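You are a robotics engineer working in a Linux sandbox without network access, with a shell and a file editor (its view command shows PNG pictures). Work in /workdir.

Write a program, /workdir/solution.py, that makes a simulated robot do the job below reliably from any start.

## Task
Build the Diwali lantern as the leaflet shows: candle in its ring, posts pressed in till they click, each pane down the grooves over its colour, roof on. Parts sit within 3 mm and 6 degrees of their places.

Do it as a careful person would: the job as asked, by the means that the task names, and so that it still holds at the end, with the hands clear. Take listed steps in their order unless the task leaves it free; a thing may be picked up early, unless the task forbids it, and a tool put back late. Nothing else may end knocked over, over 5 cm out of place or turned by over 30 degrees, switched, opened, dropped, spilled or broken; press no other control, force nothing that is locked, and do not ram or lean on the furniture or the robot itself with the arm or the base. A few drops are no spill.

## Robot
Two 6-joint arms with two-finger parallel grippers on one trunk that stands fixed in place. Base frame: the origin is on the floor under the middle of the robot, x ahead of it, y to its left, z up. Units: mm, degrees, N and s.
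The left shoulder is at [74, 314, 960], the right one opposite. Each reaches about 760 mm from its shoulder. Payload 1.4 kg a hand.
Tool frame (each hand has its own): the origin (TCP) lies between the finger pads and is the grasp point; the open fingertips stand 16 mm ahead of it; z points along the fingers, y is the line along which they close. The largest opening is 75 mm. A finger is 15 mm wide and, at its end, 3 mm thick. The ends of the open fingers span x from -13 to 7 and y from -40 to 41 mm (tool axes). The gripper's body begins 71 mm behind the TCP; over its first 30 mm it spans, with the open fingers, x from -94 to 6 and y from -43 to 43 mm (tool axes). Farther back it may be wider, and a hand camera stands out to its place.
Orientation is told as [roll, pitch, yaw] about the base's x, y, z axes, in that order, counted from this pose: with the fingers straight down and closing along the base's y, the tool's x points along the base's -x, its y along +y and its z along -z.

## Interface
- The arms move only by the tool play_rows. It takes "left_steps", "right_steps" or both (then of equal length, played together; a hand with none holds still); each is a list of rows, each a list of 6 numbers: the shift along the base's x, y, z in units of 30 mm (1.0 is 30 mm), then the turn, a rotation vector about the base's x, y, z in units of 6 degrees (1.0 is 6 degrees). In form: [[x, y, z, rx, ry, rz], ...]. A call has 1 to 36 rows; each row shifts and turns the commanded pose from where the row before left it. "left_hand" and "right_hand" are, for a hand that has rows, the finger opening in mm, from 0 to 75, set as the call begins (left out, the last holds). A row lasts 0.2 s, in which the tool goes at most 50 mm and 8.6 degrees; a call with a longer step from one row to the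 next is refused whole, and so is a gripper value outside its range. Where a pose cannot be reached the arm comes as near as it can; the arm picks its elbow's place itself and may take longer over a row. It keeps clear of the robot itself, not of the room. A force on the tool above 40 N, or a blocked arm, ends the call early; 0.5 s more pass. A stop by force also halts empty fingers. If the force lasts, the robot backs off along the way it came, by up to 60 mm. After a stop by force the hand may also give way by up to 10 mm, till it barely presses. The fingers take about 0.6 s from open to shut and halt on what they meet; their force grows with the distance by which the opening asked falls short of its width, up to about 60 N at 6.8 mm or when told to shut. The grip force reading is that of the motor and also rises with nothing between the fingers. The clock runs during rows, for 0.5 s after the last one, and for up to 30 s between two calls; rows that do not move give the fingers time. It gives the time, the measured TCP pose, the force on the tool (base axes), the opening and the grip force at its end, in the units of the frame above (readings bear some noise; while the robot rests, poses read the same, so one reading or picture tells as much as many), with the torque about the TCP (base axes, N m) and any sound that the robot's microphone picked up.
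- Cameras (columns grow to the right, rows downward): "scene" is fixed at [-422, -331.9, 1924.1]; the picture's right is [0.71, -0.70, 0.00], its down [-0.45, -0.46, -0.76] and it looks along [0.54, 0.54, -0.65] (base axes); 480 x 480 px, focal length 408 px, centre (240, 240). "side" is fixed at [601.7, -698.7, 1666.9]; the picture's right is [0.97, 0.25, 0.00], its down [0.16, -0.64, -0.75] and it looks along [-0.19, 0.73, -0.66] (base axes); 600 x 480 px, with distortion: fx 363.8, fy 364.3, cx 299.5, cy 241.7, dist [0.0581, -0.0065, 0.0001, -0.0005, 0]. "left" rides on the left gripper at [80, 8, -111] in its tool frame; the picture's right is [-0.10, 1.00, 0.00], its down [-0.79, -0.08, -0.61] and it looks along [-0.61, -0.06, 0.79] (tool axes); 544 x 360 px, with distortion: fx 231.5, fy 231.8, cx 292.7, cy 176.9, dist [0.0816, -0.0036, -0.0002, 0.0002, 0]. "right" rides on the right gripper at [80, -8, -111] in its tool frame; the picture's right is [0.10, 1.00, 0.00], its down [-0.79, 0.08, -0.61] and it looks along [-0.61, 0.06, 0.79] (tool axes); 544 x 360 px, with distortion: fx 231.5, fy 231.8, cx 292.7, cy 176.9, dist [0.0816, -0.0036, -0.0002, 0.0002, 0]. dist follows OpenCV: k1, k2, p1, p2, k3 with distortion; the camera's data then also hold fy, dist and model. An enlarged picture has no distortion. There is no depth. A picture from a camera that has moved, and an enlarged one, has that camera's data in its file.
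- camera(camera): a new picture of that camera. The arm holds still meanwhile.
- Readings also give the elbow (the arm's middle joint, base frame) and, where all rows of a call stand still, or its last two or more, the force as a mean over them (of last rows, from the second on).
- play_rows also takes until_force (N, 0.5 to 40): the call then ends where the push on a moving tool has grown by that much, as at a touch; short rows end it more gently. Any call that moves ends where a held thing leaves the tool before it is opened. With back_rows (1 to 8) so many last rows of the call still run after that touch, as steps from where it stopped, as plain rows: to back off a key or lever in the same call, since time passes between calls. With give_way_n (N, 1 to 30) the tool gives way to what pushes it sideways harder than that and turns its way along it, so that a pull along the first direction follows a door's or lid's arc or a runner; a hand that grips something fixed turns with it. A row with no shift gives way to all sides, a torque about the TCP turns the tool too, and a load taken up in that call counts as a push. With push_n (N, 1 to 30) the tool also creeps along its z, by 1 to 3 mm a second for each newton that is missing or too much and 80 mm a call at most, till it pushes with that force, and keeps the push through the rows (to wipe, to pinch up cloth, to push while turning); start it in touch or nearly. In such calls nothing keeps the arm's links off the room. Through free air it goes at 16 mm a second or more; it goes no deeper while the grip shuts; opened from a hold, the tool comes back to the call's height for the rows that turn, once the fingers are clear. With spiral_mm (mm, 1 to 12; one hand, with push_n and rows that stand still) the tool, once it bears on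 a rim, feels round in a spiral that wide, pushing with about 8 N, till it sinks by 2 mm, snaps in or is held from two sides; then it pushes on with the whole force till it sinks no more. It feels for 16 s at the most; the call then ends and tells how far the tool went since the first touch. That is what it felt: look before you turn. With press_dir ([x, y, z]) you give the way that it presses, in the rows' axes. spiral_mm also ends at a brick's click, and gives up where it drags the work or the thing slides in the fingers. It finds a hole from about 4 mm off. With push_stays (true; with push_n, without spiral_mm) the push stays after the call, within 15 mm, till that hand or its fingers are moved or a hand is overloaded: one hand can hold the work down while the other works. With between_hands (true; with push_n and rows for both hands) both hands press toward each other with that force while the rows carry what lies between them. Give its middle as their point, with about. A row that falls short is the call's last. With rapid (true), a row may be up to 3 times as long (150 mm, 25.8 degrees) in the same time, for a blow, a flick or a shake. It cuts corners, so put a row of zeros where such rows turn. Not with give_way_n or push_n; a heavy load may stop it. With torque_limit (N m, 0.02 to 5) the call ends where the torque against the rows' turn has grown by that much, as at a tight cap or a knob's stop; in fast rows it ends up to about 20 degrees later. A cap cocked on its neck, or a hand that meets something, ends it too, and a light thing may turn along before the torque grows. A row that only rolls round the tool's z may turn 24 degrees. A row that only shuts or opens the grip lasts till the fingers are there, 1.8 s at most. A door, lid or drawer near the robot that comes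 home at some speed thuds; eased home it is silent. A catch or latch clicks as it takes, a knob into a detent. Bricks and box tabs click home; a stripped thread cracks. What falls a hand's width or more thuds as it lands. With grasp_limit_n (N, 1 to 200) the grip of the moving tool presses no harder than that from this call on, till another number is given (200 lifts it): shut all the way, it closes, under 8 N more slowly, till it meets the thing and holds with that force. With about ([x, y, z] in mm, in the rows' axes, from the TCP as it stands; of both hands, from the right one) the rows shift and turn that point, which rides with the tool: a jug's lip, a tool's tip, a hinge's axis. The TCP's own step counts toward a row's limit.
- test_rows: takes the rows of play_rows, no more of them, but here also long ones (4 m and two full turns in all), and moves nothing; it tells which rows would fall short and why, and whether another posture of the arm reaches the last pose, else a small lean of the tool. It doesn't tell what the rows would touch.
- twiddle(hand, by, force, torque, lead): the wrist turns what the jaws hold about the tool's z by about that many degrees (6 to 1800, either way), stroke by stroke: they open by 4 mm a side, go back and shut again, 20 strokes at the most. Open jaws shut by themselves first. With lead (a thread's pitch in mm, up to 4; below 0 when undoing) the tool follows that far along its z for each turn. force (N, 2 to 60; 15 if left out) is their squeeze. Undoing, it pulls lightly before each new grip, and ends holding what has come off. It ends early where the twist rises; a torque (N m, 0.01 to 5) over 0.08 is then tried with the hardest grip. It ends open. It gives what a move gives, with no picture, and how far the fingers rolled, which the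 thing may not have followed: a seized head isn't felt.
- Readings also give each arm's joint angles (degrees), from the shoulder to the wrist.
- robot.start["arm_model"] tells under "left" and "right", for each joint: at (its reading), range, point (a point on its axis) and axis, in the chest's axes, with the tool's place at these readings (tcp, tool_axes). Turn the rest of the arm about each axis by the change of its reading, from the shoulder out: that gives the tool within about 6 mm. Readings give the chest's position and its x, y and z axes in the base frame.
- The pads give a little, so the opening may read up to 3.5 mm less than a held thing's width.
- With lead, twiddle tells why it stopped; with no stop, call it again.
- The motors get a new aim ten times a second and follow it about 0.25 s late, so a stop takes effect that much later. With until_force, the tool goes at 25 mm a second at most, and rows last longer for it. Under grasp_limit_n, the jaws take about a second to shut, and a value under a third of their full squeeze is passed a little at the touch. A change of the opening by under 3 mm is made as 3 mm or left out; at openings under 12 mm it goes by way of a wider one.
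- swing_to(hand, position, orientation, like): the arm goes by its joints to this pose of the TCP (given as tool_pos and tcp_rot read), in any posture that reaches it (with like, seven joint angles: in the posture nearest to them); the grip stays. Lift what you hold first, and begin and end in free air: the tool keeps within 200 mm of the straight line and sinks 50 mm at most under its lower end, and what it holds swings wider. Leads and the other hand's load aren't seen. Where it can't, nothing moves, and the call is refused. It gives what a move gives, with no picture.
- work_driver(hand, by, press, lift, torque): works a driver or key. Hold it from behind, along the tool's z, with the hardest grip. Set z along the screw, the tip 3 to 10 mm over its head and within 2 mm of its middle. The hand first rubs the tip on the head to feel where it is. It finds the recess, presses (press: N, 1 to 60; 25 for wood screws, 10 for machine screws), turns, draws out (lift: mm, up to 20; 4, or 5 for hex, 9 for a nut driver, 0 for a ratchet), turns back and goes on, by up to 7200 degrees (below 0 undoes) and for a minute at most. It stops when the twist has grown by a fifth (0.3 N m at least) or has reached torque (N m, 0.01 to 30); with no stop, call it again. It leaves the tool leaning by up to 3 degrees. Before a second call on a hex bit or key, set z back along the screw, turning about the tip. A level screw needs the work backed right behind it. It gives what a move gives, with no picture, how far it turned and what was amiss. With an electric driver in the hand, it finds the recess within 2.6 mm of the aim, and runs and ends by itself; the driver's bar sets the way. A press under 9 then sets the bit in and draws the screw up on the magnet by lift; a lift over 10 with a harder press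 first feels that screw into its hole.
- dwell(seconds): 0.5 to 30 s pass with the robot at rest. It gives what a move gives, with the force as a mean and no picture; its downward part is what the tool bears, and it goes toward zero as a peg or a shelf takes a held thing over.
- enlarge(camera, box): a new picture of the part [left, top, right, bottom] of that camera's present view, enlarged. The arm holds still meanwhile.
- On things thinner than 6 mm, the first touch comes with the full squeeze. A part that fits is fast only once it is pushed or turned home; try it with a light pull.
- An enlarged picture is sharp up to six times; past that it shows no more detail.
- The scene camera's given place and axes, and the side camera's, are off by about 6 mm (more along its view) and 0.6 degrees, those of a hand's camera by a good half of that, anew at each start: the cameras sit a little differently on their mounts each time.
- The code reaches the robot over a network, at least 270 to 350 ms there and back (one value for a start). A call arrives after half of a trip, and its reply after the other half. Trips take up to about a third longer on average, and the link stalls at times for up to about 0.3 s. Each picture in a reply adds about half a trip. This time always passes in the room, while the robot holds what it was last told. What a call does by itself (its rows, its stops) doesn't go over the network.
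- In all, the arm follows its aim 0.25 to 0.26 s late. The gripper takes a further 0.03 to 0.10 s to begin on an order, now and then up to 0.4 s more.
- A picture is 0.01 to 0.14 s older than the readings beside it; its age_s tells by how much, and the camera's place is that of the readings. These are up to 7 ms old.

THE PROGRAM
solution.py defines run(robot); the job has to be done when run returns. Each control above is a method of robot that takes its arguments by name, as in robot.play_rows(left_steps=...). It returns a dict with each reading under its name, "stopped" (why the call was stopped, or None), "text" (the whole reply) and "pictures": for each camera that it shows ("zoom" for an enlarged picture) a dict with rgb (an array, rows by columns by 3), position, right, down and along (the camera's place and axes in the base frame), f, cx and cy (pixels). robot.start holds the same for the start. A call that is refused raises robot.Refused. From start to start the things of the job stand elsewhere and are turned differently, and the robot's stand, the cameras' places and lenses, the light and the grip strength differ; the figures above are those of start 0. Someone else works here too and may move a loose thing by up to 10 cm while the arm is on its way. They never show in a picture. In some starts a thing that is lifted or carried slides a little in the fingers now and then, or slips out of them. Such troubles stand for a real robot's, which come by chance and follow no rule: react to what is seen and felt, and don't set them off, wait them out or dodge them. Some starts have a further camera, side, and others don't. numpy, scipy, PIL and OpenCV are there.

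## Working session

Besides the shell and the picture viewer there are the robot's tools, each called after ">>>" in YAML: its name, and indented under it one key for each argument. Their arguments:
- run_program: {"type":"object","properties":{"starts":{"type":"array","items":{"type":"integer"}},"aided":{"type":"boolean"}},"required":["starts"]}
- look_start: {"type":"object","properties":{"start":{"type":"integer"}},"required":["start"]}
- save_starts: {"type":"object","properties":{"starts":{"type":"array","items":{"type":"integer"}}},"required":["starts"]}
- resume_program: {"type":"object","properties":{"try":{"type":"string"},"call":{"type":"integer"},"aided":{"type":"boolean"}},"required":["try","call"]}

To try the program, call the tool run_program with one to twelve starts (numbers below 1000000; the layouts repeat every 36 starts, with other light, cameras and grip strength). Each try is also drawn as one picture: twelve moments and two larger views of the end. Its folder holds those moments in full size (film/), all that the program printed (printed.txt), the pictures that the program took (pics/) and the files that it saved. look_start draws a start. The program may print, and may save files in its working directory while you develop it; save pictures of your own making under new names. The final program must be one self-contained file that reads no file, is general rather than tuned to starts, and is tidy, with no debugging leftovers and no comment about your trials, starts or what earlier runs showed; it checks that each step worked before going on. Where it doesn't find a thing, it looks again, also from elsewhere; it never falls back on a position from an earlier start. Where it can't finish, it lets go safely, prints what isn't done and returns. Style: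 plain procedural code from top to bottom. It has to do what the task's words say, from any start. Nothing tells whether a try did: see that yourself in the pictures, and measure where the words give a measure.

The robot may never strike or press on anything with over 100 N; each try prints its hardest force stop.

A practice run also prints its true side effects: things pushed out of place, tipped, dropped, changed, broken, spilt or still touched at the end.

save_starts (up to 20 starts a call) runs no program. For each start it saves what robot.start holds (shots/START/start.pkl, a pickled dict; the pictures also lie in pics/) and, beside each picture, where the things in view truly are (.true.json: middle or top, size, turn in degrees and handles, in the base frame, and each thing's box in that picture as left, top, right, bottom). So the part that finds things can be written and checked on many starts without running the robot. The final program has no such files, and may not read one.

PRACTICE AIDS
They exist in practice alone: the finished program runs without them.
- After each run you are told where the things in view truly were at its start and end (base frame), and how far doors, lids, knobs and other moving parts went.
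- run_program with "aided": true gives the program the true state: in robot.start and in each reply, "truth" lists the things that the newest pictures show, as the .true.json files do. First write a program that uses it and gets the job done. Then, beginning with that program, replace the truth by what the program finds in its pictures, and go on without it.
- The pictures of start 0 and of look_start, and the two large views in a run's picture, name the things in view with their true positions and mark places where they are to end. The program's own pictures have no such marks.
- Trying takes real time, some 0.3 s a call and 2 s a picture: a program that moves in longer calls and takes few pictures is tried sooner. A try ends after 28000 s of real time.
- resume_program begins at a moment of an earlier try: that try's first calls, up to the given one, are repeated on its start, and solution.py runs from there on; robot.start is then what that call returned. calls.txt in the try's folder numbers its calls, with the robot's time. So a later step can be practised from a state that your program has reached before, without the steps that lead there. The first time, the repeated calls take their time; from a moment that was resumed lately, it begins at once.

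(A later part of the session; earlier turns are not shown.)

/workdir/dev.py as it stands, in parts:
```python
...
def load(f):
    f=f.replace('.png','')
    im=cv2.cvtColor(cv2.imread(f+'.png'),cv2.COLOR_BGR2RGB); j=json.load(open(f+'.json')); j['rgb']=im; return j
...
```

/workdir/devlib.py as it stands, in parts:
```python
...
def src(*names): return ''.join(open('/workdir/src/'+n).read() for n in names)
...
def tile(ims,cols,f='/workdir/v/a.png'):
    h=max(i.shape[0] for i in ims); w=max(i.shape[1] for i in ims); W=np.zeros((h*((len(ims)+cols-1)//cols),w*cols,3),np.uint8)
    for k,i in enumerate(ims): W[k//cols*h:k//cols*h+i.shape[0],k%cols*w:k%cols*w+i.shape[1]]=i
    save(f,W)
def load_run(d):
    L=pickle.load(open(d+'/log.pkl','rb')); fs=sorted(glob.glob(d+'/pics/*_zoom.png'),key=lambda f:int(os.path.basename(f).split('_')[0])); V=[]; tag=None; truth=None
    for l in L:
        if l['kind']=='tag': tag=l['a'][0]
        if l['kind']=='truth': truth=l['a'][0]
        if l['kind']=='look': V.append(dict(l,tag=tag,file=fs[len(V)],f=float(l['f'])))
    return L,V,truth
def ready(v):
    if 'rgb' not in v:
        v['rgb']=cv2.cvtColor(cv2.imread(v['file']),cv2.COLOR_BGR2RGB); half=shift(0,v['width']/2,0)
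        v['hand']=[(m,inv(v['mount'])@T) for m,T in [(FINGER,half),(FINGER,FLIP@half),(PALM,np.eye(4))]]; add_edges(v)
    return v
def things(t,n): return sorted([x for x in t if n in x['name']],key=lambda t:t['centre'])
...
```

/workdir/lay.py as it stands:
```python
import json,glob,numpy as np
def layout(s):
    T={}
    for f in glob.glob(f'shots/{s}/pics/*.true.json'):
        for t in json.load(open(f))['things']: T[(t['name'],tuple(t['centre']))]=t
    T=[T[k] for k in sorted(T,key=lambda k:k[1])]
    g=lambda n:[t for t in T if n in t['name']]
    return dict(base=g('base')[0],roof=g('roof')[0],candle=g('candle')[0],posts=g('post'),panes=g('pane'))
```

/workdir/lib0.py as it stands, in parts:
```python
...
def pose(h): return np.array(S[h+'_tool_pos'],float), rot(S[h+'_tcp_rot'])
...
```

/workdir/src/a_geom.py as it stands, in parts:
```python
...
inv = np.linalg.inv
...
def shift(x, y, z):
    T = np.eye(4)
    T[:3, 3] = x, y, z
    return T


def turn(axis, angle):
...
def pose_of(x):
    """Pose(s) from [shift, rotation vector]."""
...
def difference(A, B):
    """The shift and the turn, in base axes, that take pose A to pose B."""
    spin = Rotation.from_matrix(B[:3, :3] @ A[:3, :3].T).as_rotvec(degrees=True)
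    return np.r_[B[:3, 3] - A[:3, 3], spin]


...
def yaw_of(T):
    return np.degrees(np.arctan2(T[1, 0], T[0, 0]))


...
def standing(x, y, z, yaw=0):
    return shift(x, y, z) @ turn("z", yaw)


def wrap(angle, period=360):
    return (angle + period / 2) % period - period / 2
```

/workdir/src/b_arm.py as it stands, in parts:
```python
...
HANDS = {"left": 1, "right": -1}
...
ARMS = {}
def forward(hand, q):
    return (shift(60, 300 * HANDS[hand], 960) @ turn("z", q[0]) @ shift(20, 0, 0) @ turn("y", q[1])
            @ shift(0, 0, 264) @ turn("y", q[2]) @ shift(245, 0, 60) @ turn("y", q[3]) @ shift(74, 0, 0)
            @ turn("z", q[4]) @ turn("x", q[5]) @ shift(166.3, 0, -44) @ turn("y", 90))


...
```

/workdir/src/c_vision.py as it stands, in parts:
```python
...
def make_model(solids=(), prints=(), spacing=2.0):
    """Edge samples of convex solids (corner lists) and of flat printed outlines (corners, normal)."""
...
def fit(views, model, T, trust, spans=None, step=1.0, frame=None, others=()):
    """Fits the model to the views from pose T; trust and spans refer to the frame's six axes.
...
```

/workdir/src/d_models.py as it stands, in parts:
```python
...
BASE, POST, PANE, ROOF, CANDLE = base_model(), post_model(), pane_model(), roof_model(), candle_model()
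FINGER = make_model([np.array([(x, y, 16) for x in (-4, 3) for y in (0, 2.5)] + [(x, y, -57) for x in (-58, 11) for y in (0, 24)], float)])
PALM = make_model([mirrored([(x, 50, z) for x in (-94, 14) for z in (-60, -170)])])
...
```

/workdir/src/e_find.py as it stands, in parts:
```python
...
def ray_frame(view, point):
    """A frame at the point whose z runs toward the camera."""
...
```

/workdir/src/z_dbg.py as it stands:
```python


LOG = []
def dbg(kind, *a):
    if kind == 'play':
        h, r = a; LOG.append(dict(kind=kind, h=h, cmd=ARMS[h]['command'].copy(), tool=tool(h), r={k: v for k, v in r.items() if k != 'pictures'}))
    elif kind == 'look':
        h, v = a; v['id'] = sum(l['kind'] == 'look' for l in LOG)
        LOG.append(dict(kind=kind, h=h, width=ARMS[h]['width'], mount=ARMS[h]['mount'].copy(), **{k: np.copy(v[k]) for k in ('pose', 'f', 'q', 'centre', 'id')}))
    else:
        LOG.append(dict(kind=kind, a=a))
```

View /workdir/v/a.png

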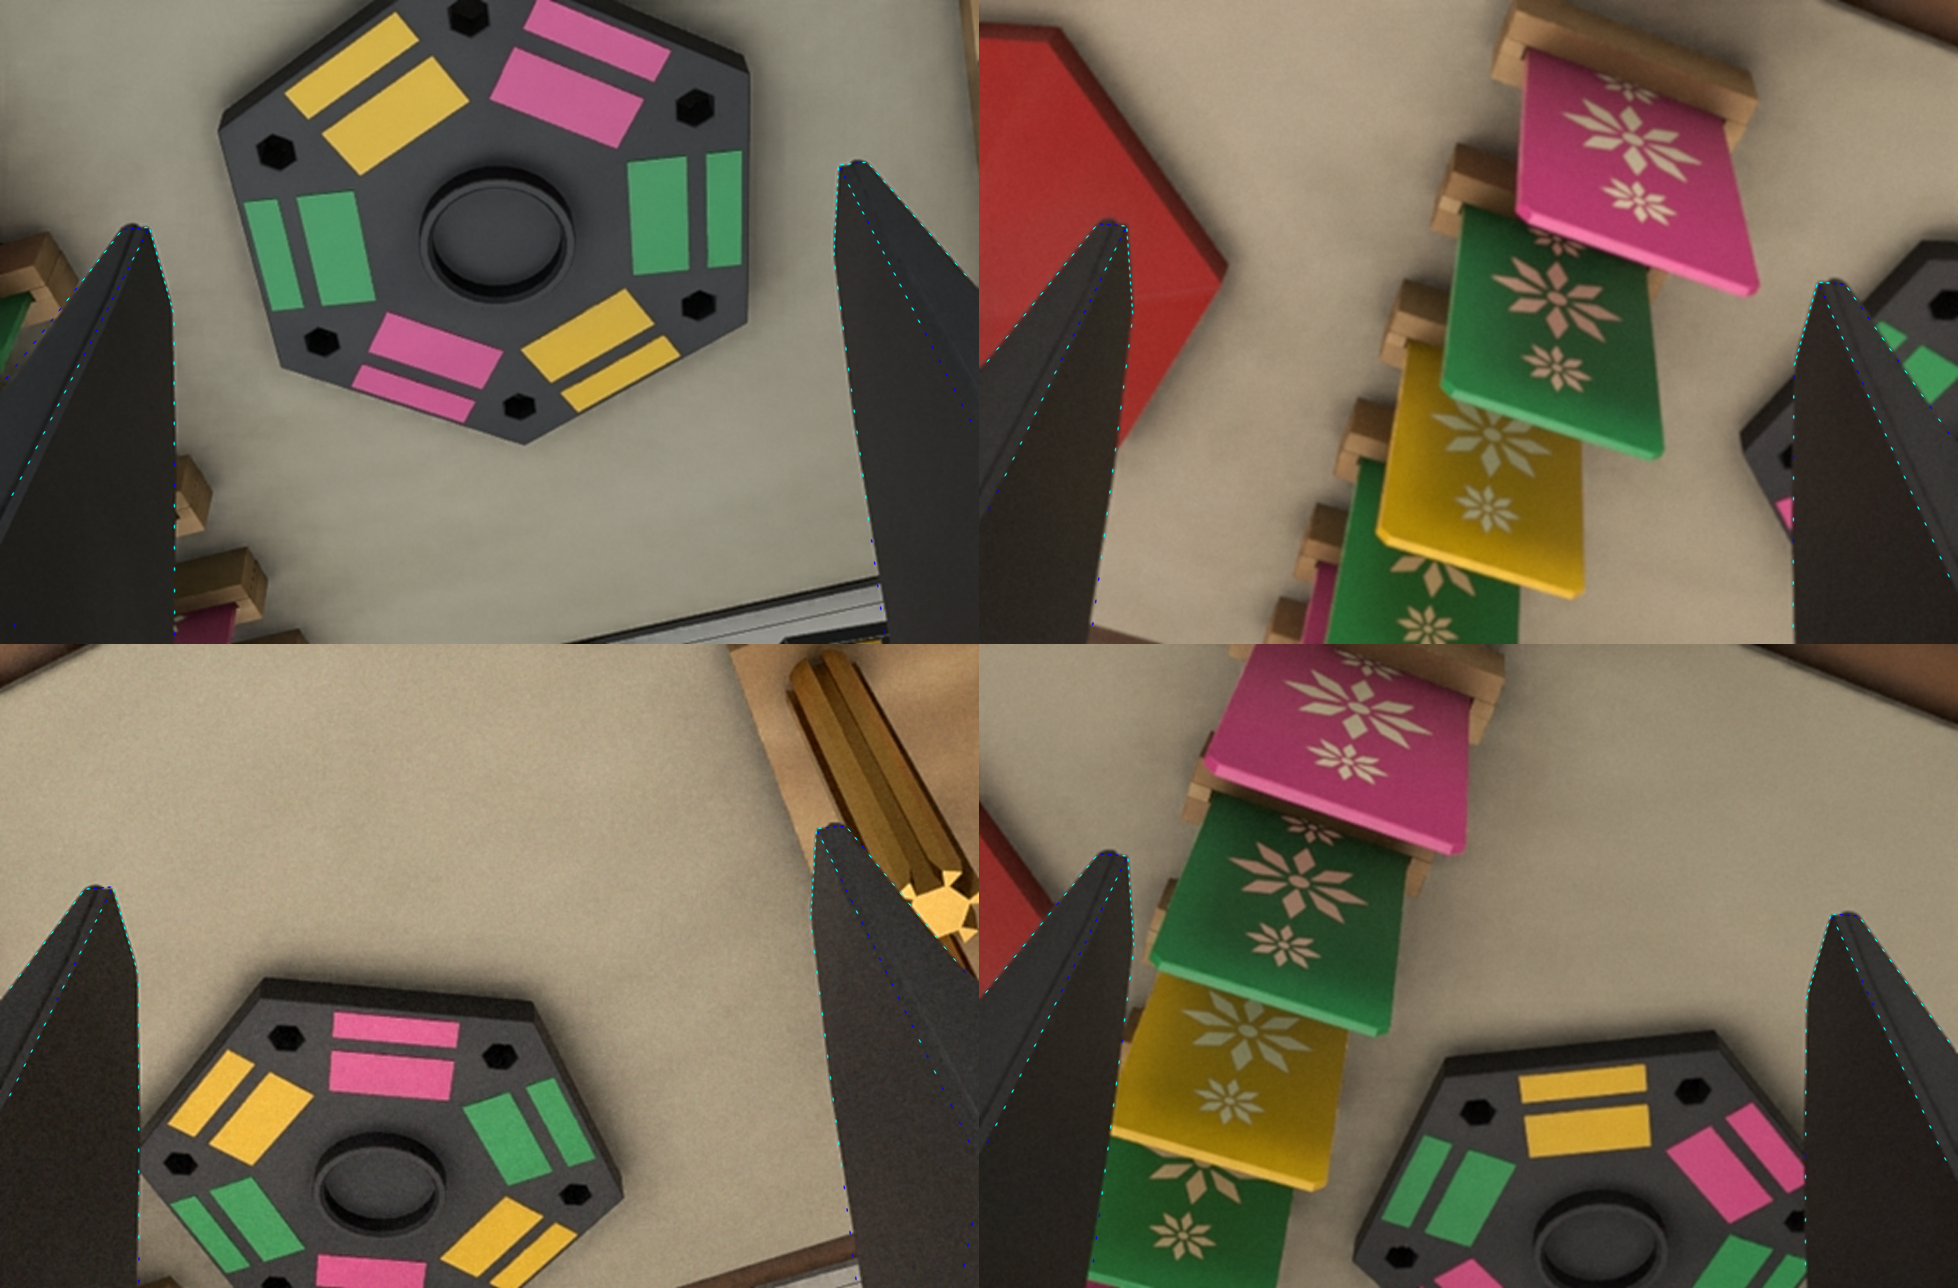

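```bash
cd /workdir && python3 - <<'E'
s=open('src/d_models.py').read()
i=s.index('FINGER = '); j=s.index('PALM = ')
s=s[:i]+'''FINGER_CORNERS = np.array([(4.3, 0, 16), (4.3, 3.05, 16), (-7.1, 0, 15.6), (-7.1, 3.05, 15.6),
                           (11, 0, -57), (11, 11.25, -57), (-63.4, 0, -57), (-63.4, 3.05, -57)])
FINGER = make_model([FINGER_CORNERS])
'''+s[j:]
open('src/d_models.py','w').write(s)
open('src/f_calib.py','w').write('''# ---------------------------------------------------------------- calibration

def fit_mount(view, hand):
    """Corrects the camera's place on the hand from a picture of the open fingers."""
    arm = ARMS[hand]
    corners = FINGER_CORNERS + (0, arm["width"] / 2, 0)
    fingers, T = make_model([corners, corners * (1, -1, 1)], spacing=1.0), view["pose"] @ inv(arm["mount"])
    bare = [dict(view, hand=[])]
    T = fit(bare, fingers, T, [4, 4, 4, 0.3, 0.3, 0.3], [10, 10, 9, 0, 0, 0], 0.7, ray_frame(view, T[:3, 3]))[0]
    T, share, _ = fit(bare, fingers, T, [4, 4, 4, 0.3, 0.3, 0.3], None, 0.5)
    if share > 0.5:
        arm["mount"] = inv(T) @ view["pose"]
    return share > 0.5


def calibrate(sightings):
    """Finds the joints' offsets from sightings (hand, joint angles, base in the camera, covariance) of the base.

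    Returns the base's pose."""
    def seen(hand, q, M):
        return forward(hand, q) @ ARMS[hand]["mount"] @ M

    poses = [seen(hand, q + ARMS[hand]["offset"], M) for hand, q, M, _ in sightings]
    guess = standing(*np.median([T[:3, 3] for T in poses], 0), yaw_of(poses[0]))
    terms = []
    for (hand, q, M, spread), T in zip(sightings, poses):
        M = M @ turn("z", 60 * round((yaw_of(guess) - yaw_of(T)) / 60))
        J = np.array([difference(seen(hand, q, M), seen(hand, q + d, M)) for d in 0.15 * np.eye(6)])
        axes = np.kron(np.eye(2), T[:3, :3])
        terms.append((hand, q, M, inv(np.linalg.cholesky(J.T @ J + axes @ spread @ axes.T + np.diag([0.3] * 3 + [0.01] * 3)))))

    def misfit(x):
        offsets, B = dict(zip(HANDS, x[:12].reshape(2, 6))), guess @ standing(*x[12:])
        return np.concatenate([W @ difference(B, seen(hand, q + offsets[hand], M)) for hand, q, M, W in terms] + [x[:12] / 2.0])

    result = least_squares(misfit, np.zeros(16), loss="soft_l1", f_scale=2)
    for hand, offset in zip(HANDS, result.x[:12].reshape(2, 6)):
        ARMS[hand]["offset"] = offset
    dbg("calib", result.x, result.fun)  #DBG
    return guess @ standing(*result.x[12:])


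''')
E
cat > t27.py <<'E'
exec(open('devlib.py').read()); exec(src('a_geom.py','b_arm.py','c_vision.py','d_models.py','e_find.py','f_calib.py','z_dbg.py'))
np.set_printoptions(precision=2,suppress=True,linewidth=220)
out=pickle.load(open('v/cal2.pkl','rb')); res={}
for d,V in out.items():
    L,_,t=load_run(d); b=things(t,'base')[0]; B=standing(*b['centre'][:2],767,b['yaw']); S=[]
    for v in V:
        if v['tag']=='finger':
            ARMS[v['h']]=dict(mount=v['mount'],width=75,offset=np.zeros(6)); ok=fit_mount(ready(v),v['h']); assert ok
        if 'T' in v:
            T,s,cov=fit([ready(v)],BASE,v['T'],[15,15,15,4,4,4]); S.append((v['h'],v['q'],inv(v['pose'])@T,cov))
        for k in ('rgb','tensor','field','hand'): v.pop(k,0)
    T=calibrate(S); x,f=LOG[-1]['a']; print(d[9:],x[:6],x[6:12],'base',T[:3,3]-B[:3,3],'%.1f'%wrap(yaw_of(T)-b['yaw'],60),'rms',np.sqrt((f[:-12].reshape(-1,6)**2).mean(0)))
    E=np.array([(forward(h,q+ARMS[h]['offset'])@ARMS[h]['mount']@M)[:3,3]-T[:3,3] for h,q,M,c in S]); print('    spread',E.std(0))
    for v in V: v['mount']=ARMS[v['h']]['mount']; v['pose']=forward(v['h'],v['q']+ARMS[v['h']]['offset'])@v['mount']
    res[d]=dict(V=V,base=T,truth=t)
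pickle.dump(res,open('v/cal3.pkl','wb'))
E
time python3 t27.py
```

```text
start0 [-2.23 -0.69  0.6  -1.3   0.31 -3.  ] [-0.4  -0.04  0.75  2.35 -2.34  1.86] base [ -7.43 -11.04   7.31] -1.3 rms [0.81 1.27 1.2  1.33 1.62 1.69]
    spread [1.41 2.21 2.  ]
start11 [-2.66 -0.31  0.04  0.26  0.85  3.46] [-1.01 -0.08  0.28  4.16  0.56 -0.04] base [-15.61 -11.03   8.98] -1.4 rms [1.34 1.37 0.72 1.8  1.54 1.56]
    spread [2.53 2.82 1.05]
start15 [-0.35  0.67 -1.39 -1.22 -1.42  4.32] [ 0.98 -0.35 -0.38 -1.87 -1.83 -1.98] base [ 3.19 -0.93  9.12] 0.0 rms [1.66 1.83 1.25 1.19 1.72 2.26]
    spread [2.72 3.33 1.81]
start25 [-1.83 -1.18  1.24 -0.77  0.27  2.48] [-0.74 -0.22  0.92  2.76  0.34  3.37] base [-11.27 -10.36   7.7 ] -1.9 rms [0.69 1.27 0.91 0.94 0.96 1.34]
    spread [1.37 2.25 1.68]
start27 [-0.03  0.23  0.28  2.72  1.03 -1.25] [ 1.58 -0.35  0.44  0.16  0.34 -0.18] base [-9.01  4.01  8.77] 1.3 rms [0.61 1.48 0.83 1.51 1.15 1.21]
    spread [1.07 2.25 1.7 ]
start29 [-3.14 -0.56  0.43 -1.34  2.5  -1.81] [ 0.14  1.29 -1.    3.08 -2.29  0.05] base [-4.99 -4.39  8.26] -1.3 rms [0.56 1.66 1.14 1.42 1.22 1.33]
    spread [0.9  2.54 1.76]
start3 [ 0.66 -0.69  1.63  1.32  1.23  1.1 ] [ 2.52  0.84 -0.67 -1.23 -0.77  1.4 ] base [-9.13  9.92  6.98] 1.9 rms [1.08 1.62 1.01 1.52 1.02 1.35]
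    spread [1.89 2.49 1.72]
start7 [-0.05  0.04 -0.    3.56  0.72  1.12] [ 1.39  0.09 -0.15  2.34 -0.6   1.29] base [-16.14   4.59  10.5 ] 0.5 rms [1.13 2.   0.79 1.56 1.29 2.03]
    spread [1.85 3.36 1.64]
real	0m11.117s
user	0m9.473s
sys	0m1.053s
```

```bash
cd /workdir && cat > t28.py <<'E'
exec(open('devlib.py').read()); exec(src('a_geom.py','b_arm.py','c_vision.py','d_models.py','e_find.py','f_calib.py','z_dbg.py'))
np.set_printoptions(precision=2,suppress=True,linewidth=220)
res=pickle.load(open('v/cal3.pkl','rb')); out=pickle.load(open('v/cal2.pkl','rb'))
def frames(h,q):
    T=shift(60,300*HANDS[h],960); J=[]
    for s,a,k in zip(((0,0,0),(20,0,0),(0,0,264),(245,0,60),(74,0,0),(0,0,0)),'zyyyzx',q):
        T=T@shift(*s)@turn(a,k); J.append((T[:3,3],T[:3,'xyz'.index(a)]))
    return J,T[:3,3],T[:3,:3]
def torque(h,q):
    J,p,R=frames(h,q)
    ms=[(1.5,(J[1][0]+J[2][0])/2,2),(1.,(J[2][0]+J[3][0])/2,3),(.45,J[4][0],4),(.4,p+R@[30,0,0],5),(.7,p+R@[90,0,-8],6)]
    return np.array([sum(m*9.81e-3*np.cross(c-J[j][0],[0,0,-1])@J[j][1] for m,c,k in ms if j<k) for j in range(6)])
if not os.path.exists('v/cal4.pkl'):
  D=[]
  for r,(d,R) in enumerate(res.items()):
    L,_,t=load_run(d); b=things(t,'base')[0]; B=standing(*b['centre'][:2],767,b['yaw']); prev={}
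    for v,v0 in zip(R['V'],out[d]):
        h=v['h']; q=v['q']
        if 'T' in v0:
            T,s,cov=fit([ready(v0)],BASE,v0['T'],[15,15,15,4,4,4]); M=inv(v0['pose'])@T
            D.append(dict(r=r,h=h,q=q,M=M,mount=v['mount'],B=B,cov=cov,tau=torque(h,q),sense=np.clip(q-prev[h],-1,1),share=s,tag=v['tag'])); v0.clear()
        if h not in prev or abs(q-prev[h]).max()>1: prev[h+'0']=prev.get(h); prev[h]=q
  pickle.dump(D,open('v/cal4.pkl','wb'))
D=pickle.load(open('v/cal4.pkl','rb')); print(np.mean([d['tau'] for d in D],0),np.std([d['tau'] for d in D],0)); print(np.median([np.sqrt(np.diag(d['cov'])) for d in D],0))
# linear model: camera pose error at the TCP
rows=[]
for d in D:
    h,q=d['h'],d['q']; F=forward(h,q); true=d['B']@inv(d['M'])@inv(d['mount']); 
    x=least_squares(lambda x:difference(forward(h,q+x),true)*[1,1,1,3,3,3],np.zeros(6)).x; d['dq']=x
    d['J']=np.array([difference(forward(h,q+x),forward(h,q+x+e)) for e in .01*np.eye(6)]).T/.01
    d['Jb']=np.array([difference(true,d['B']@standing(*e)@inv(d['M'])@inv(d['mount'])) for e in .01*np.eye(4)]).T/.01
    d['Jm']=np.array([difference(true,true@pose_of(e)) for e in .01*np.eye(6)]).T/.01
def solve(use):
    n=8*(12+4+12)+24; A=[];b=[]; W=np.array([1,1,1,4,4,4.])
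    for d in D:
        a=np.zeros((6,n)); o=d['r']*28; s=d['h']=='right'; a[:,o+6*s:o+6*s+6]=d['J']; a[:,o+12:o+16]=-d['Jb']; a[:,o+16+6*s:o+22+6*s]=-d['Jm']
        for k,f in enumerate((d['tau'],np.tanh(d['tau']*10),d['sense'],np.ones(6))):
            if k in use: a[:,224+6*k:230+6*k]=d['J']*f
        A.append(a*W[:,None]); b.append(d['J']@d['dq']*W)
    pr=np.r_[np.tile(np.r_[[2]*12,.4,.4,.3,.3,[.5,.5,.5,.35,.35,.35]*2],8),[2]*24]
    A=np.vstack(A+[np.diag(1/pr)]); b=np.concatenate(b+[0*pr]); x=np.linalg.lstsq(A,b,rcond=None)[0]; e=(b-A@x)[:-n].reshape(-1,6)/W
    print(use,'res',e.std(0),'coef',x[224:].reshape(4,6)[list(use)].ravel()); return x,e
for use in ((),(0,),(0,1),(0,2),(0,1,2),(0,1,2,3)): x,e=solve(use)
print(x[:224].reshape(8,28))
E
time python3 t28.py
```

```text
[ 0.    7.33  5.46  0.43 -0.01 -0.  ] [0.   2.24 0.36 0.39 0.22 0.01]
[0.11 0.12 0.17 0.07 0.07 0.05]
() res [1.93 2.92 1.78 0.18 0.22 0.19] coef []
(0,) res [1.63 2.49 1.59 0.29 0.36 0.23] coef [-0.   -0.05  0.2  -0.37 -2.26 -0.98]
(0, 1) res [1.53 2.31 1.6  0.29 0.32 0.24] coef [ 0.   -0.09  0.13 -1.05 -2.51  0.01  0.    1.53  0.04  0.59  0.05  0.07]
(0, 2) res [1.53 2.17 1.64 0.24 0.27 0.24] coef [-0.   -0.08  0.2  -0.22 -1.79 -3.18 -0.26 -0.17 -0.29 -0.06 -0.08 -0.13]
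(0, 1, 2) res [1.53 2.15 1.61 0.25 0.26 0.23] coef [ 0.   -0.11  0.15 -0.6  -1.56 -0.07 -0.    1.75 -0.15  0.36 -0.07 -0.73 -0.27 -0.09 -0.17  0.   -0.08 -0.12]
(0, 1, 2, 3) res [1.53 2.14 1.61 0.25 0.26 0.23] coef [ 0.   -0.11  0.14 -0.59 -1.57 -0.07  0.    0.9  -0.03  0.37 -0.07 -0.74 -0.27 -0.09 -0.17  0.01 -0.08 -0.13 -0.11  0.9  -0.03 -0.87 -0.1   0.63]
[[-0.34 -1.75  1.61 -2.59  0.37 -2.83 -0.17  0.85 -0.59  1.39 -1.97  0.13  0.93  0.1   0.04 -0.1  -0.19 -0.32 -0.33  0.13 -0.46  0.21  1.8  -0.01 -1.5   0.01 -0.61  0.  ]
 [-0.62 -0.28  0.38 -1.23  0.88  3.36 -0.67  1.85 -2.17  3.27  0.4  -1.54 -0.61  1.09 -0.02 -0.18  0.64  0.06 -0.55 -0.16 -0.54 -0.12  2.43  0.01 -1.82  0.38 -0.8   0.04]
 [ 0.07 -0.63  0.86 -2.8  -1.72  3.24  1.39 -1.5   1.41 -3.35 -1.61 -2.19 -0.79 -0.88  0.14  0.15  0.33  0.97 -0.44  0.39 -0.34 -0.46 -0.37 -0.58 -0.27 -0.28  0.15  0.29]
 [-0.03 -0.71  0.62 -1.5   0.11  1.88 -1.08  2.1  -2.41  3.13  1.04  1.08  0.3   0.22 -0.02 -0.43  0.41  0.19 -0.65  0.31 -0.08 -0.13  1.69  0.14 -0.68  0.38 -0.26 -0.09]
 [ 0.85  1.19 -0.92  2.25  0.99 -0.37  0.38 -0.99  1.1  -0.99  0.42 -1.48 -0.47  0.62  0.07  0.61  0.44 -0.08 -0.59 -0.03  0.02  0.04  0.37  0.36 -0.49  0.02 -0.33 -0.09]
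 [-1.91 -1.73  1.58 -2.41  2.7  -1.92  0.15  1.47 -1.35  2.12 -2.29 -1.28  0.47 -0.52  0.03 -0.55  0.29 -0.17 -0.22 -0.01 -0.17  0.12 -0.19 -0.14 -0.37  0.22 -0.36  0.09]
 [-0.09 -0.03  0.44  0.49  1.2   1.12  0.94 -0.58  0.66 -1.66 -0.6   0.38 -0.79  0.36  0.02  0.74  1.56 -0.65 -1.26  0.1  -0.52  0.21 -0.02 -0.3  -0.02 -0.28  0.16  0.1 ]
 [ 1.13  1.23 -1.07  2.11  0.46  1.8  -0.11  0.44 -0.16  0.89 -0.5  -0.77  1.14  1.15  0.09  0.23  2.12 -0.44 -1.99 -0.03 -0.43  0.11  1.85  0.18 -1.49  0.26 -0.37 -0.04]]
real	0m7.966s
user	0m6.959s
sys	0m0.566s
```

```bash
cd /workdir && cat >> t28.py <<'E'
x,e=solve(())
for d,ee in list(zip(D,e)):
    if d['r'] in(1,2,7): print(d['r'],d['h'][0],d['tag'][0],'%.2f'%d['share'],'q',d['q'].round(0),'dq',d['dq'],'s',d['sense'].round(0),'e',ee)
E
time python3 t28.py | tail -36
```

```text
 [ 1.13  1.23 -1.07  2.11  0.46  1.8  -0.11  0.44 -0.16  0.89 -0.5  -0.77  1.14  1.15  0.09  0.23  2.12 -0.44 -1.99 -0.03 -0.43  0.11  1.85  0.18 -1.49  0.26 -0.37 -0.04]]
() res [1.93 2.92 1.78 0.18 0.22 0.19] coef []
1 l s 0.75 q [-34.  12.  -4.  82.  -0. -19.] dq [-0.94  1.48  0.2  -2.19  1.05  3.57] s [-1. -1.  1.  1. -1. -1.] e [ 2.19 -2.94 -1.32  0.04 -0.6   0.16]
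1 l c 0.90 q [-58.  38. -26.  67.  35. -51.] dq [ 0.21  0.25  1.42 -2.32  0.31  4.98] s [-1.  1. -1. -1.  1. -1.] e [ 1.81  4.37 -0.58 -0.08  0.15  0.02]
1 l c 0.90 q [-45.   7.  20.  30.  17. -44.] dq [-0.25  1.37  0.03 -1.59  0.37  4.63] s [ 1. -1.  1. -1. -1.  1.] e [ 1.09 -0.28 -0.57  0.12  0.   -0.25]
1 l c 0.92 q [-45.  33. -27.  66.  15.  -6.] dq [-0.3   0.8   0.62 -1.52  0.5   4.17] s [ 0.  1. -1.  1. -1.  1.] e [-0.42  2.78 -0.4  -0.12  0.06  0.11]
1 l c 0.89 q [-23.   7.  20.  30. -17.  44.] dq [-1.4   1.46 -0.35 -1.04  1.33  3.53] s [ 1. -1.  1. -1. -1.  1.] e [ 0.15 -2.22  0.2   0.22  0.11 -0.05]
1 l c 0.86 q [-11.  39. -27.  67. -35.  51.] dq [-1.55  0.68  0.12 -1.24  1.2   3.2 ] s [ 1.  1. -1.  1. -1.  1.] e [-2.21 -3.38  1.98  0.2  -0.01 -0.08]
1 r s 0.76 q [34. 13. -5. 83.  0. 19.] dq [-1.24  4.58 -3.46  2.76  0.65 -1.27] s [ 1. -1.  1.  1.  1.  1.] e [ 3.02  3.22 -0.3   0.08 -0.39 -0.25]
1 r c 0.80 q [  9.  37. -25.  67.  35. -52.] dq [ 0.73  4.64 -5.76  5.19  0.07  0.  ] s [-1.  1. -1. -1.  1. -1.] e [-2.11  7.9   3.55 -0.08  0.11  0.26]
1 r c 0.79 q [20.  7. 20. 31. 17. -4.] dq [-0.37  4.92 -3.75  3.39  0.54 -0.8 ] s [ 1. -1.  1. -1. -1.  1.] e [-0.23  3.54 -2.78 -0.08  0.18 -0.02]
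1 r c 0.92 q [ 43.  31. -24.  65. -15.   6.] dq [-1.75  4.12 -4.05  4.07  1.1  -1.9 ] s [ 1.  1. -1.  1. -1.  1.] e [ 1.12 -3.53  1.49  0.07  0.07 -0.02]
1 r c 0.90 q [ 43.   5.  21.  31. -17.  44.] dq [-2.38  4.08 -2.31  2.    1.87 -2.6 ] s [ 0. -1.  1. -1. -1.  1.] e [ 2.42 -1.59 -3.96 -0.04  0.2   0.16]
1 r c 0.90 q [ 57.  37. -24.  67. -35.  51.] dq [-2.42  2.82 -2.3   2.26  1.04 -3.19] s [ 1.  1. -1.  1. -1.  1.] e [ 4.47 -4.36  1.78 -0.1  -0.01  0.06]
2 l c 0.89 q [-64.  48. -45.  76.  36. -49.] dq [ 0.37  0.38  1.27 -3.22 -1.75  4.47] s [-1.  1. -1. -1.  1. -1.] e [ 3.76  3.2  -1.64 -0.19  0.24  0.35]
2 l c 0.90 q [-52.  15.  11.  32.  16. -43.] dq [-0.5   0.77  0.71 -3.33 -1.02  4.39] s [ 1. -1.  1. -1. -1.  1.] e [ 1.31 -1.48 -0.75 -0.1  -0.54 -0.09]
2 l c 0.92 q [-43.  33. -27.  61.  -2.  37.] dq [-0.67 -0.25  2.22 -3.81 -1.38  3.85] s [ 1.  1. -1.  1. -1.  1.] e [-0.79 -0.5  -0.57  0.08  0.21  0.1 ]
2 l c 0.83 q [-33.  15.  10.  32. -16.  43.] dq [-1.15  0.04  1.46 -3.54 -0.81  3.76] s [ 1. -1.  1. -1. -1.  1.] e [-0.78 -2.62  0.58  0.39 -0.07 -0.07]
2 l c 0.63 q [-21.  50. -47.  74. -35.  49.] dq [-0.8  -3.46  7.45 -7.21 -1.32  3.39] s [ 1.  1. -1.  1. -1.  1.] e [-4.43 -0.14  0.81 -0.17 -0.69  0.07]
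2 r s 0.64 q [34. 12. -4. 82. -0. 19.] dq [ 1.85 -1.54  3.85 -5.86 -1.99 -0.28] s [ 1. -1.  1.  1.  1.  1.] e [-0.33  2.43 -2.99  0.58 -0.65 -0.75]
2 r c 0.76 q [ -2.  24.  -4.  62.  36. -56.] dq [ 1.6  -1.96  3.79 -5.06 -1.48 -1.04] s [-1.  1.  0. -1.  1. -1.] e [-2.03  1.91  1.18 -0.21 -0.04  0.18]
2 r c 0.86 q [10. -7. 33. 31. 19. -7.] dq [ 1.94 -0.81  1.91 -4.08 -2.57 -1.01] s [ 1. -1.  1. -1. -1.  1.] e [ 1.42  0.97  2.21 -0.33  0.04 -0.07]
2 r c 0.90 q [ 17.  32. -30.  78.   8.  27.] dq [ 1.25 -2.62  5.67 -6.03 -1.98 -1.49] s [ 1.  1. -1.  1. -1.  1.] e [-3.71 -2.52 -2.01  0.21 -0.21 -0.06]
2 r c 0.87 q [ 39.  -8.  35.  31. -18.  46.] dq [ 1.43 -0.02  1.33 -3.49 -2.39 -1.91] s [ 1. -1.  1. -1. -1.  1.] e [ 1.58 -0.24  1.11 -0.35  0.14  0.26]
2 r c 0.89 q [ 53.  23.  -3.  62. -36.  56.] dq [ 1.18  0.    1.57 -3.5  -2.23 -1.77] s [ 1.  1. -1.  1. -1.  1.] e [ 1.06 -0.86 -0.64 -0.32  0.21  0.03]
7 l c 0.89 q [-70.  27.  -9.  63.  36. -54.] dq [2.44 1.8  0.2  0.11 0.42 4.41] s [-1.  1. -1. -1.  1. -1.] e [ 4.91  3.69 -0.1  -0.02 -0.27  0.02]
7 l c 0.90 q [-56.  -4.  31.  30.  18. -46.] dq [ 2.29  3.56 -0.91  0.39 -0.53  3.91] s [ 1. -1.  1. -1. -1.  1.] e [ 2.59 -0.2  -3.42  0.03  0.03 -0.23]
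7 l c 0.92 q [-55.  21.  -9.  60.  15.  -7.] dq [ 1.71  2.82 -1.14  1.44  0.32  3.13] s [ 1.  1. -1.  1. -1.  1.] e [ 1.87  2.52  0.14 -0.01 -0.23  0.19]
7 l c 0.90 q [-30.  -2.  29.  31. -18.   5.] dq [ 0.29  4.24 -2.17  1.51  0.41  1.97] s [ 1. -1.  1. -1. -1.  1.] e [-0.18 -4.44 -1.57  0.02  0.19 -0.15]
7 l c 0.76 q [-18.  28. -10.  63. -36.  54.] dq [-0.55  3.31 -3.1   2.56  0.56  0.75] s [ 1.  1. -1.  1. -1.  1.] e [-1.47 -7.08  4.03  0.11  0.08 -0.01]
7 r s 0.76 q [34. 13. -5. 83.  0. 19.] dq [-1.13  2.24 -0.25 -0.17 -0.18 -0.59] s [ 1. -1.  1.  1.  1.  1.] e [ 2.46 -0.22  0.26  0.33 -0.26 -0.1 ]
7 r c 0.88 q [ 17.  32. -27.  81.  23. -51.] dq [ 0.53  2.25 -1.24  1.13 -0.57  0.95] s [-1.  1. -1. -1.  1. -1.] e [-2.31  3.86  2.62 -0.12 -0.05 -0.  ]
7 r c 0.88 q [ 20. -15.  40.  34.  20. -49.] dq [ 0.35  3.39 -0.71 -0.15 -0.74  0.66] s [ 1. -1.  1. -1. -1.  1.] e [ 2.02  2.33 -1.82 -0.03  0.25  0.02]
7 r c 0.93 q [ 22.   9.   6.  58.  16. -10.] dq [ 0.22  2.39 -0.6   0.45 -0.5   0.44] s [ 1.  1. -1.  1. -1.  1.] e [-1.67  3.2   0.66 -0.08 -0.03  0.17]
7 r c 0.89 q [ 50. -16.  41.  33. -19.  48.] dq [-2.4   2.7   0.48 -1.52  0.72 -1.98] s [ 1. -1.  1. -1. -1.  1.] e [ 4.22 -1.47 -3.51 -0.13  0.12  0.16]
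7 r c 0.93 q [ 54.  31. -25.  81. -23.  50.] dq [-1.58  1.21  0.83 -0.38 -0.49 -1.07] s [ 1.  1. -1.  1. -1.  1.] e [ 2.06 -4.41  0.42 -0.09 -0.11 -0.23]
real	0m2.980s
user	0m2.502s
sys	0m0.171s
```

```bash
cd /workdir && python3 - <<'E'
s=open('t28.py').read()
s=s[:s.index('x,e=solve(())\nfor')]
s=s.replace("+24; A","+26; A").replace("        A.append(a*W","        a[:,-2:]=-d['Js']\n        A.append(a*W").replace("[2]*24]","[2]*24,5,1e-3]").replace("x[224:].reshape(4,6)[list(use)].ravel()","x[224:248].reshape(4,6)[list(use)].ravel(),x[-2:]")
s=s.replace("def solve","""    M2=d['M'].copy(); M2[:3,3]*=1.01; M3=d['M'].copy(); M3[2,3]*=1.01
    d['Js']=np.array([difference(true,d['B']@inv(m)@inv(d['mount'])) for m in (M2,M3)]).T
def solve""")
open('t28.py','w').write(s)
E
python3 t28.py; ls runs/004_start0 runs/007_start6; grep -n "lantern post\|lantern base" runs/007_start6/printed.txt | head
```

```text
[ 0.    7.33  5.46  0.43 -0.01 -0.  ] [0.   2.24 0.36 0.39 0.22 0.01]
[0.11 0.12 0.17 0.07 0.07 0.05]
() res [1.09 1.57 1.63 0.16 0.21 0.19] coef [] [ 2.7 -0. ]
(0,) res [1.08 1.52 1.59 0.16 0.17 0.19] coef [0.   0.   0.18 0.21 0.07 1.63] [ 2.78 -0.  ]
(0, 1) res [1.09 1.49 1.58 0.16 0.16 0.18] coef [ 0.   -0.    0.33 -0.23  0.28  0.06 -0.    0.35 -1.8   0.23 -0.08  0.6 ] [ 2.7 -0. ]
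(0, 2) res [1.07 1.45 1.59 0.15 0.16 0.16] coef [ 0.   -0.03  0.15  0.2   0.3   0.22 -0.1   0.01 -0.07 -0.02  0.03  0.02] [ 2.6 -0. ]
(0, 1, 2) res [1.05 1.43 1.57 0.15 0.16 0.16] coef [ 0.   -0.03  0.28 -0.18  0.76  0.02 -0.    0.62 -1.6   0.23 -0.13  0.21 -0.1   0.04  0.01  0.02  0.04  0.02] [ 2.59 -0.  ]
(0, 1, 2, 3) res [1.05 1.43 1.57 0.16 0.16 0.16] coef [-0.   -0.03  0.31 -0.2   0.8   0.02  0.    0.31 -0.89  0.22 -0.13  0.23 -0.1   0.04  0.01  0.02  0.04  0.02 -0.16  0.31 -0.89  0.73 -0.06  0.58] [ 2.61 -0.  ]
[[-0.34 -1.47  1.19 -2.22  0.34 -2.86 -0.18  0.73 -0.51  1.44 -1.98  0.1   0.8   0.76  0.   -0.14 -1.37 -0.32  0.84 -0.07  0.03  0.21  0.78  0.23 -0.57  0.06 -0.08 -0.09]
 [-0.61 -0.5   0.44 -1.16  0.87  3.43 -0.68  1.68 -2.06  3.34  0.39 -1.66 -0.61  0.63 -0.02 -0.18 -0.67 -0.14  0.19 -0.07 -0.08 -0.05  1.4   0.32 -1.04  0.43 -0.3  -0.07]
 [ 0.11 -0.92  0.99 -2.9  -1.7   3.38  1.33 -1.47  1.27 -3.16 -1.41 -2.18 -1.13 -1.33  0.1   0.11 -0.91  0.86  0.41  0.42  0.11 -0.43 -1.41 -0.54  0.83 -0.31  0.65  0.27]
 [-0.05 -0.7   0.46 -1.23  0.02  1.86 -1.08  1.27 -1.34  2.24  1.08  0.99 -0.3   0.08 -0.02 -0.45 -0.77  0.15  0.32  0.36  0.46 -0.11  0.27  0.28 -0.2   0.31 -0.09 -0.13]
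 [ 1.16  1.   -0.83  2.28  0.93 -0.3   0.17 -0.42  0.32 -0.51  0.39 -1.84 -0.35  0.54  0.04  0.75 -0.22 -0.02 -0.19 -0.16  0.23  0.02 -0.56  0.16  0.01  0.12  0.03 -0.  ]
 [-1.47 -1.33  0.96 -2.01  2.48 -1.48 -0.28  1.28 -1.28  2.15 -2.2  -1.55  0.51 -0.51  0.01 -0.7  -0.47  0.11  0.22 -0.05  0.03  0.   -0.59 -0.09  0.    0.28 -0.22  0.08]
 [ 0.21  0.51 -0.22  0.86  1.21  1.46  0.65 -1.    0.97 -1.57 -0.44  0.2  -0.62  0.53 -0.02  0.54  0.67 -0.42 -0.74 -0.05 -0.17  0.11 -0.65 -0.2   0.28 -0.17  0.49  0.07]
 [ 1.15  1.18 -1.04  2.25  0.44  1.91 -0.24  0.45 -0.22  0.94 -0.48 -0.88  0.8   0.82  0.02  0.15  1.01 -0.65 -1.02 -0.04  0.13  0.19  0.62  0.35 -0.41  0.31 -0.03 -0.1 ]]
runs/004_start0:
calls.txt
film
film.png
pics
pics.pkl
printed.txt
solution.py

runs/007_start6:
calls.txt
film
film.png
log.pkl
pics
printed.txt
solution.py
```

```bash
cd /workdir && python3 - <<'E'
from lay import *
import collections
C=collections.Counter()
for s in range(36):
    L=layout(s)
    for k in ('base','roof','candle'): C[k,tuple(L[k]['size']),tuple(L[k]['foot_top_z'])]+=1
    for t in L['posts']+L['panes']: C[t['name'][-4:],tuple(t['size']),tuple(t['foot_top_z'])]+=1
print(C)
E
python3 - <<'E'
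s=open('/workdir/t28.py').read()
s=s.replace("+26; A","+40; A").replace("a[:,-2:]=-d['Js']","a[:,-16+2*d['r']+s]=-d['Js'][:,0]").replace("[2]*24,5,1e-3]","[2]*24,[5]*16]").replace("x[-2:]","x[-16:]").replace("for use in ((),(0,),(0,1),(0,2),(0,1,2),(0,1,2,3))","for use in ((),(0,2))").replace("print(x[:224].reshape(8,28))","for d,ee in list(zip(D,e)):\n    if d['r'] in(1,7): print(d['r'],d['h'][0],d['tag'][0],'%.2f'%d['share'],'q',d['q'].round(0),'s',d['sense'].round(0),'e',ee)")
import os; os.chdir('/workdir'); exec(s)
E
```

```text
Counter({('post', (21.0, 20.0, 122.0), (756.0, 879.0)): 216, ('pane', (57.0, 3.0, 108.0), (753.0, 861.0)): 216, ('base', (152.0, 171.0, 22.0), (753.0, 775.0)): 36, ('candle', (38.0, 38.0, 62.0), (753.0, 815.0)): 36, ('roof', (150.0, 173.0, 74.0), (753.0, 827.0)): 34, ('roof', (150.0, 173.0, 74.0), (744.0, 833.0)): 1, ('roof', (150.0, 173.0, 74.0), (743.0, 836.0)): 1})
[ 0.    7.33  5.46  0.43 -0.01 -0.  ] [0.   2.24 0.36 0.39 0.22 0.01]
[0.11 0.12 0.17 0.07 0.07 0.05]
() res [1.06 1.22 1.59 0.16 0.22 0.19] coef [] [1.2  3.55 2.42 4.23 2.06 1.2  1.93 3.21 3.23 2.28 1.83 3.19 4.31 2.16 3.98 3.26]
(0, 2) res [1.06 1.06 1.55 0.15 0.16 0.16] coef [ 0.   -0.03  0.16  0.22  0.27  0.18 -0.11  0.01 -0.07 -0.02  0.02  0.02] [1.16 3.43 2.22 4.05 1.87 1.11 1.78 3.29 3.12 2.16 1.7  3.29 4.22 2.03 3.89 3.24]
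1 l s 0.75 q [-34.  12.  -4.  82.  -0. -19.] s [-1. -1.  1.  1. -1. -1.] e [-0.76 -1.62 -0.33  0.16 -0.37  0.01]
1 l c 0.90 q [-58.  38. -26.  67.  35. -51.] s [-1.  1. -1. -1.  1. -1.] e [-0.6   1.03 -1.58 -0.03  0.15 -0.13]
1 l c 0.90 q [-45.   7.  20.  30.  17. -44.] s [ 1. -1.  1. -1. -1.  1.] e [ 0.02 -0.15  0.17 -0.   -0.1  -0.15]
1 l c 0.92 q [-45.  33. -27.  66.  15.  -6.] s [ 0.  1. -1.  1. -1.  1.] e [-0.07  1.11 -0.32 -0.11  0.05  0.14]
1 l c 0.89 q [-23.   7.  20.  30. -17.  44.] s [ 1. -1.  1. -1. -1.  1.] e [0.63 0.17 0.95 0.14 0.01 0.03]
1 l c 0.86 q [-11.  39. -27.  67. -35.  51.] s [ 1.  1. -1.  1. -1.  1.] e [ 0.35 -0.11  0.91  0.14  0.11 -0.02]
1 r s 0.76 q [34. 13. -5. 83.  0. 19.] s [ 1. -1.  1.  1.  1.  1.] e [-0.99  1.06  2.3  -0.1  -0.19 -0.19]
1 r c 0.80 q [  9.  37. -25.  67.  35. -52.] s [-1.  1. -1. -1.  1. -1.] e [ 2.44  0.92  1.66 -0.1   0.23  0.11]
1 r c 0.79 q [20.  7. 20. 31. 17. -4.] s [ 1. -1.  1. -1. -1.  1.] e [-0.56  0.31 -1.95 -0.01  0.11  0.07]
1 r c 0.92 q [ 43.  31. -24.  65. -15.   6.] s [ 1.  1. -1.  1. -1.  1.] e [ 1.08 -0.59  1.62  0.05  0.02  0.01]
1 r c 0.90 q [ 43.   5.  21.  31. -17.  44.] s [ 0. -1.  1. -1. -1.  1.] e [-0.02 -0.96 -2.83  0.1   0.08  0.1 ]
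1 r c 0.90 q [ 57.  37. -24.  67. -35.  51.] s [ 1.  1. -1.  1. -1.  1.] e [ 1.21  0.94 -0.07 -0.15 -0.07  0.11]
7 l c 0.89 q [-70.  27.  -9.  63.  36. -54.] s [-1.  1. -1. -1.  1. -1.] e [-0.57  0.05 -1.37  0.13 -0.25 -0.14]
7 l c 0.90 q [-56.  -4.  31.  30.  18. -46.] s [ 1. -1.  1. -1. -1.  1.] e [-0.56  0.28 -2.04 -0.04  0.01 -0.15]
7 l c 0.92 q [-55.  21.  -9.  60.  15.  -7.] s [ 1.  1. -1.  1. -1.  1.] e [ 0.94  1.1   0.95  0.06 -0.25  0.22]
7 l c 0.90 q [-30.  -2.  29.  31. -18.   5.] s [ 1. -1.  1. -1. -1.  1.] e [-0.25 -0.21 -0.25 -0.03  0.18 -0.12]
7 l c 0.76 q [-18.  28. -10.  63. -36.  54.] s [ 1.  1. -1.  1. -1.  1.] e [ 2.71 -1.51  2.91  0.11  0.25  0.04]
7 r s 0.76 q [34. 13. -5. 83.  0. 19.] s [ 1. -1.  1.  1.  1.  1.] e [ 0.69 -0.88  1.17  0.09 -0.06 -0.04]
7 r c 0.88 q [ 17.  32. -27.  81.  23. -51.] s [-1.  1. -1. -1.  1. -1.] e [ 1.71  0.75  1.55 -0.21  0.17 -0.2 ]
7 r c 0.88 q [ 20. -15.  40.  34.  20. -49.] s [ 1. -1.  1. -1. -1.  1.] e [ 1.   -0.88 -0.79  0.11  0.14  0.11]
7 r c 0.93 q [ 22.   9.   6.  58.  16. -10.] s [ 1.  1. -1.  1. -1.  1.] e [-0.9   2.04  1.37 -0.04 -0.02  0.23]
7 r c 0.89 q [ 50. -16.  41.  33. -19.  48.] s [ 1. -1.  1. -1. -1.  1.] e [ 0.24 -0.9  -2.32  0.07 -0.04  0.19]
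7 r c 0.93 q [ 54.  31. -25.  81. -23.  50.] s [ 1.  1. -1.  1. -1.  1.] e [ 0.11  0.27 -0.64 -0.25 -0.13 -0.17]
```

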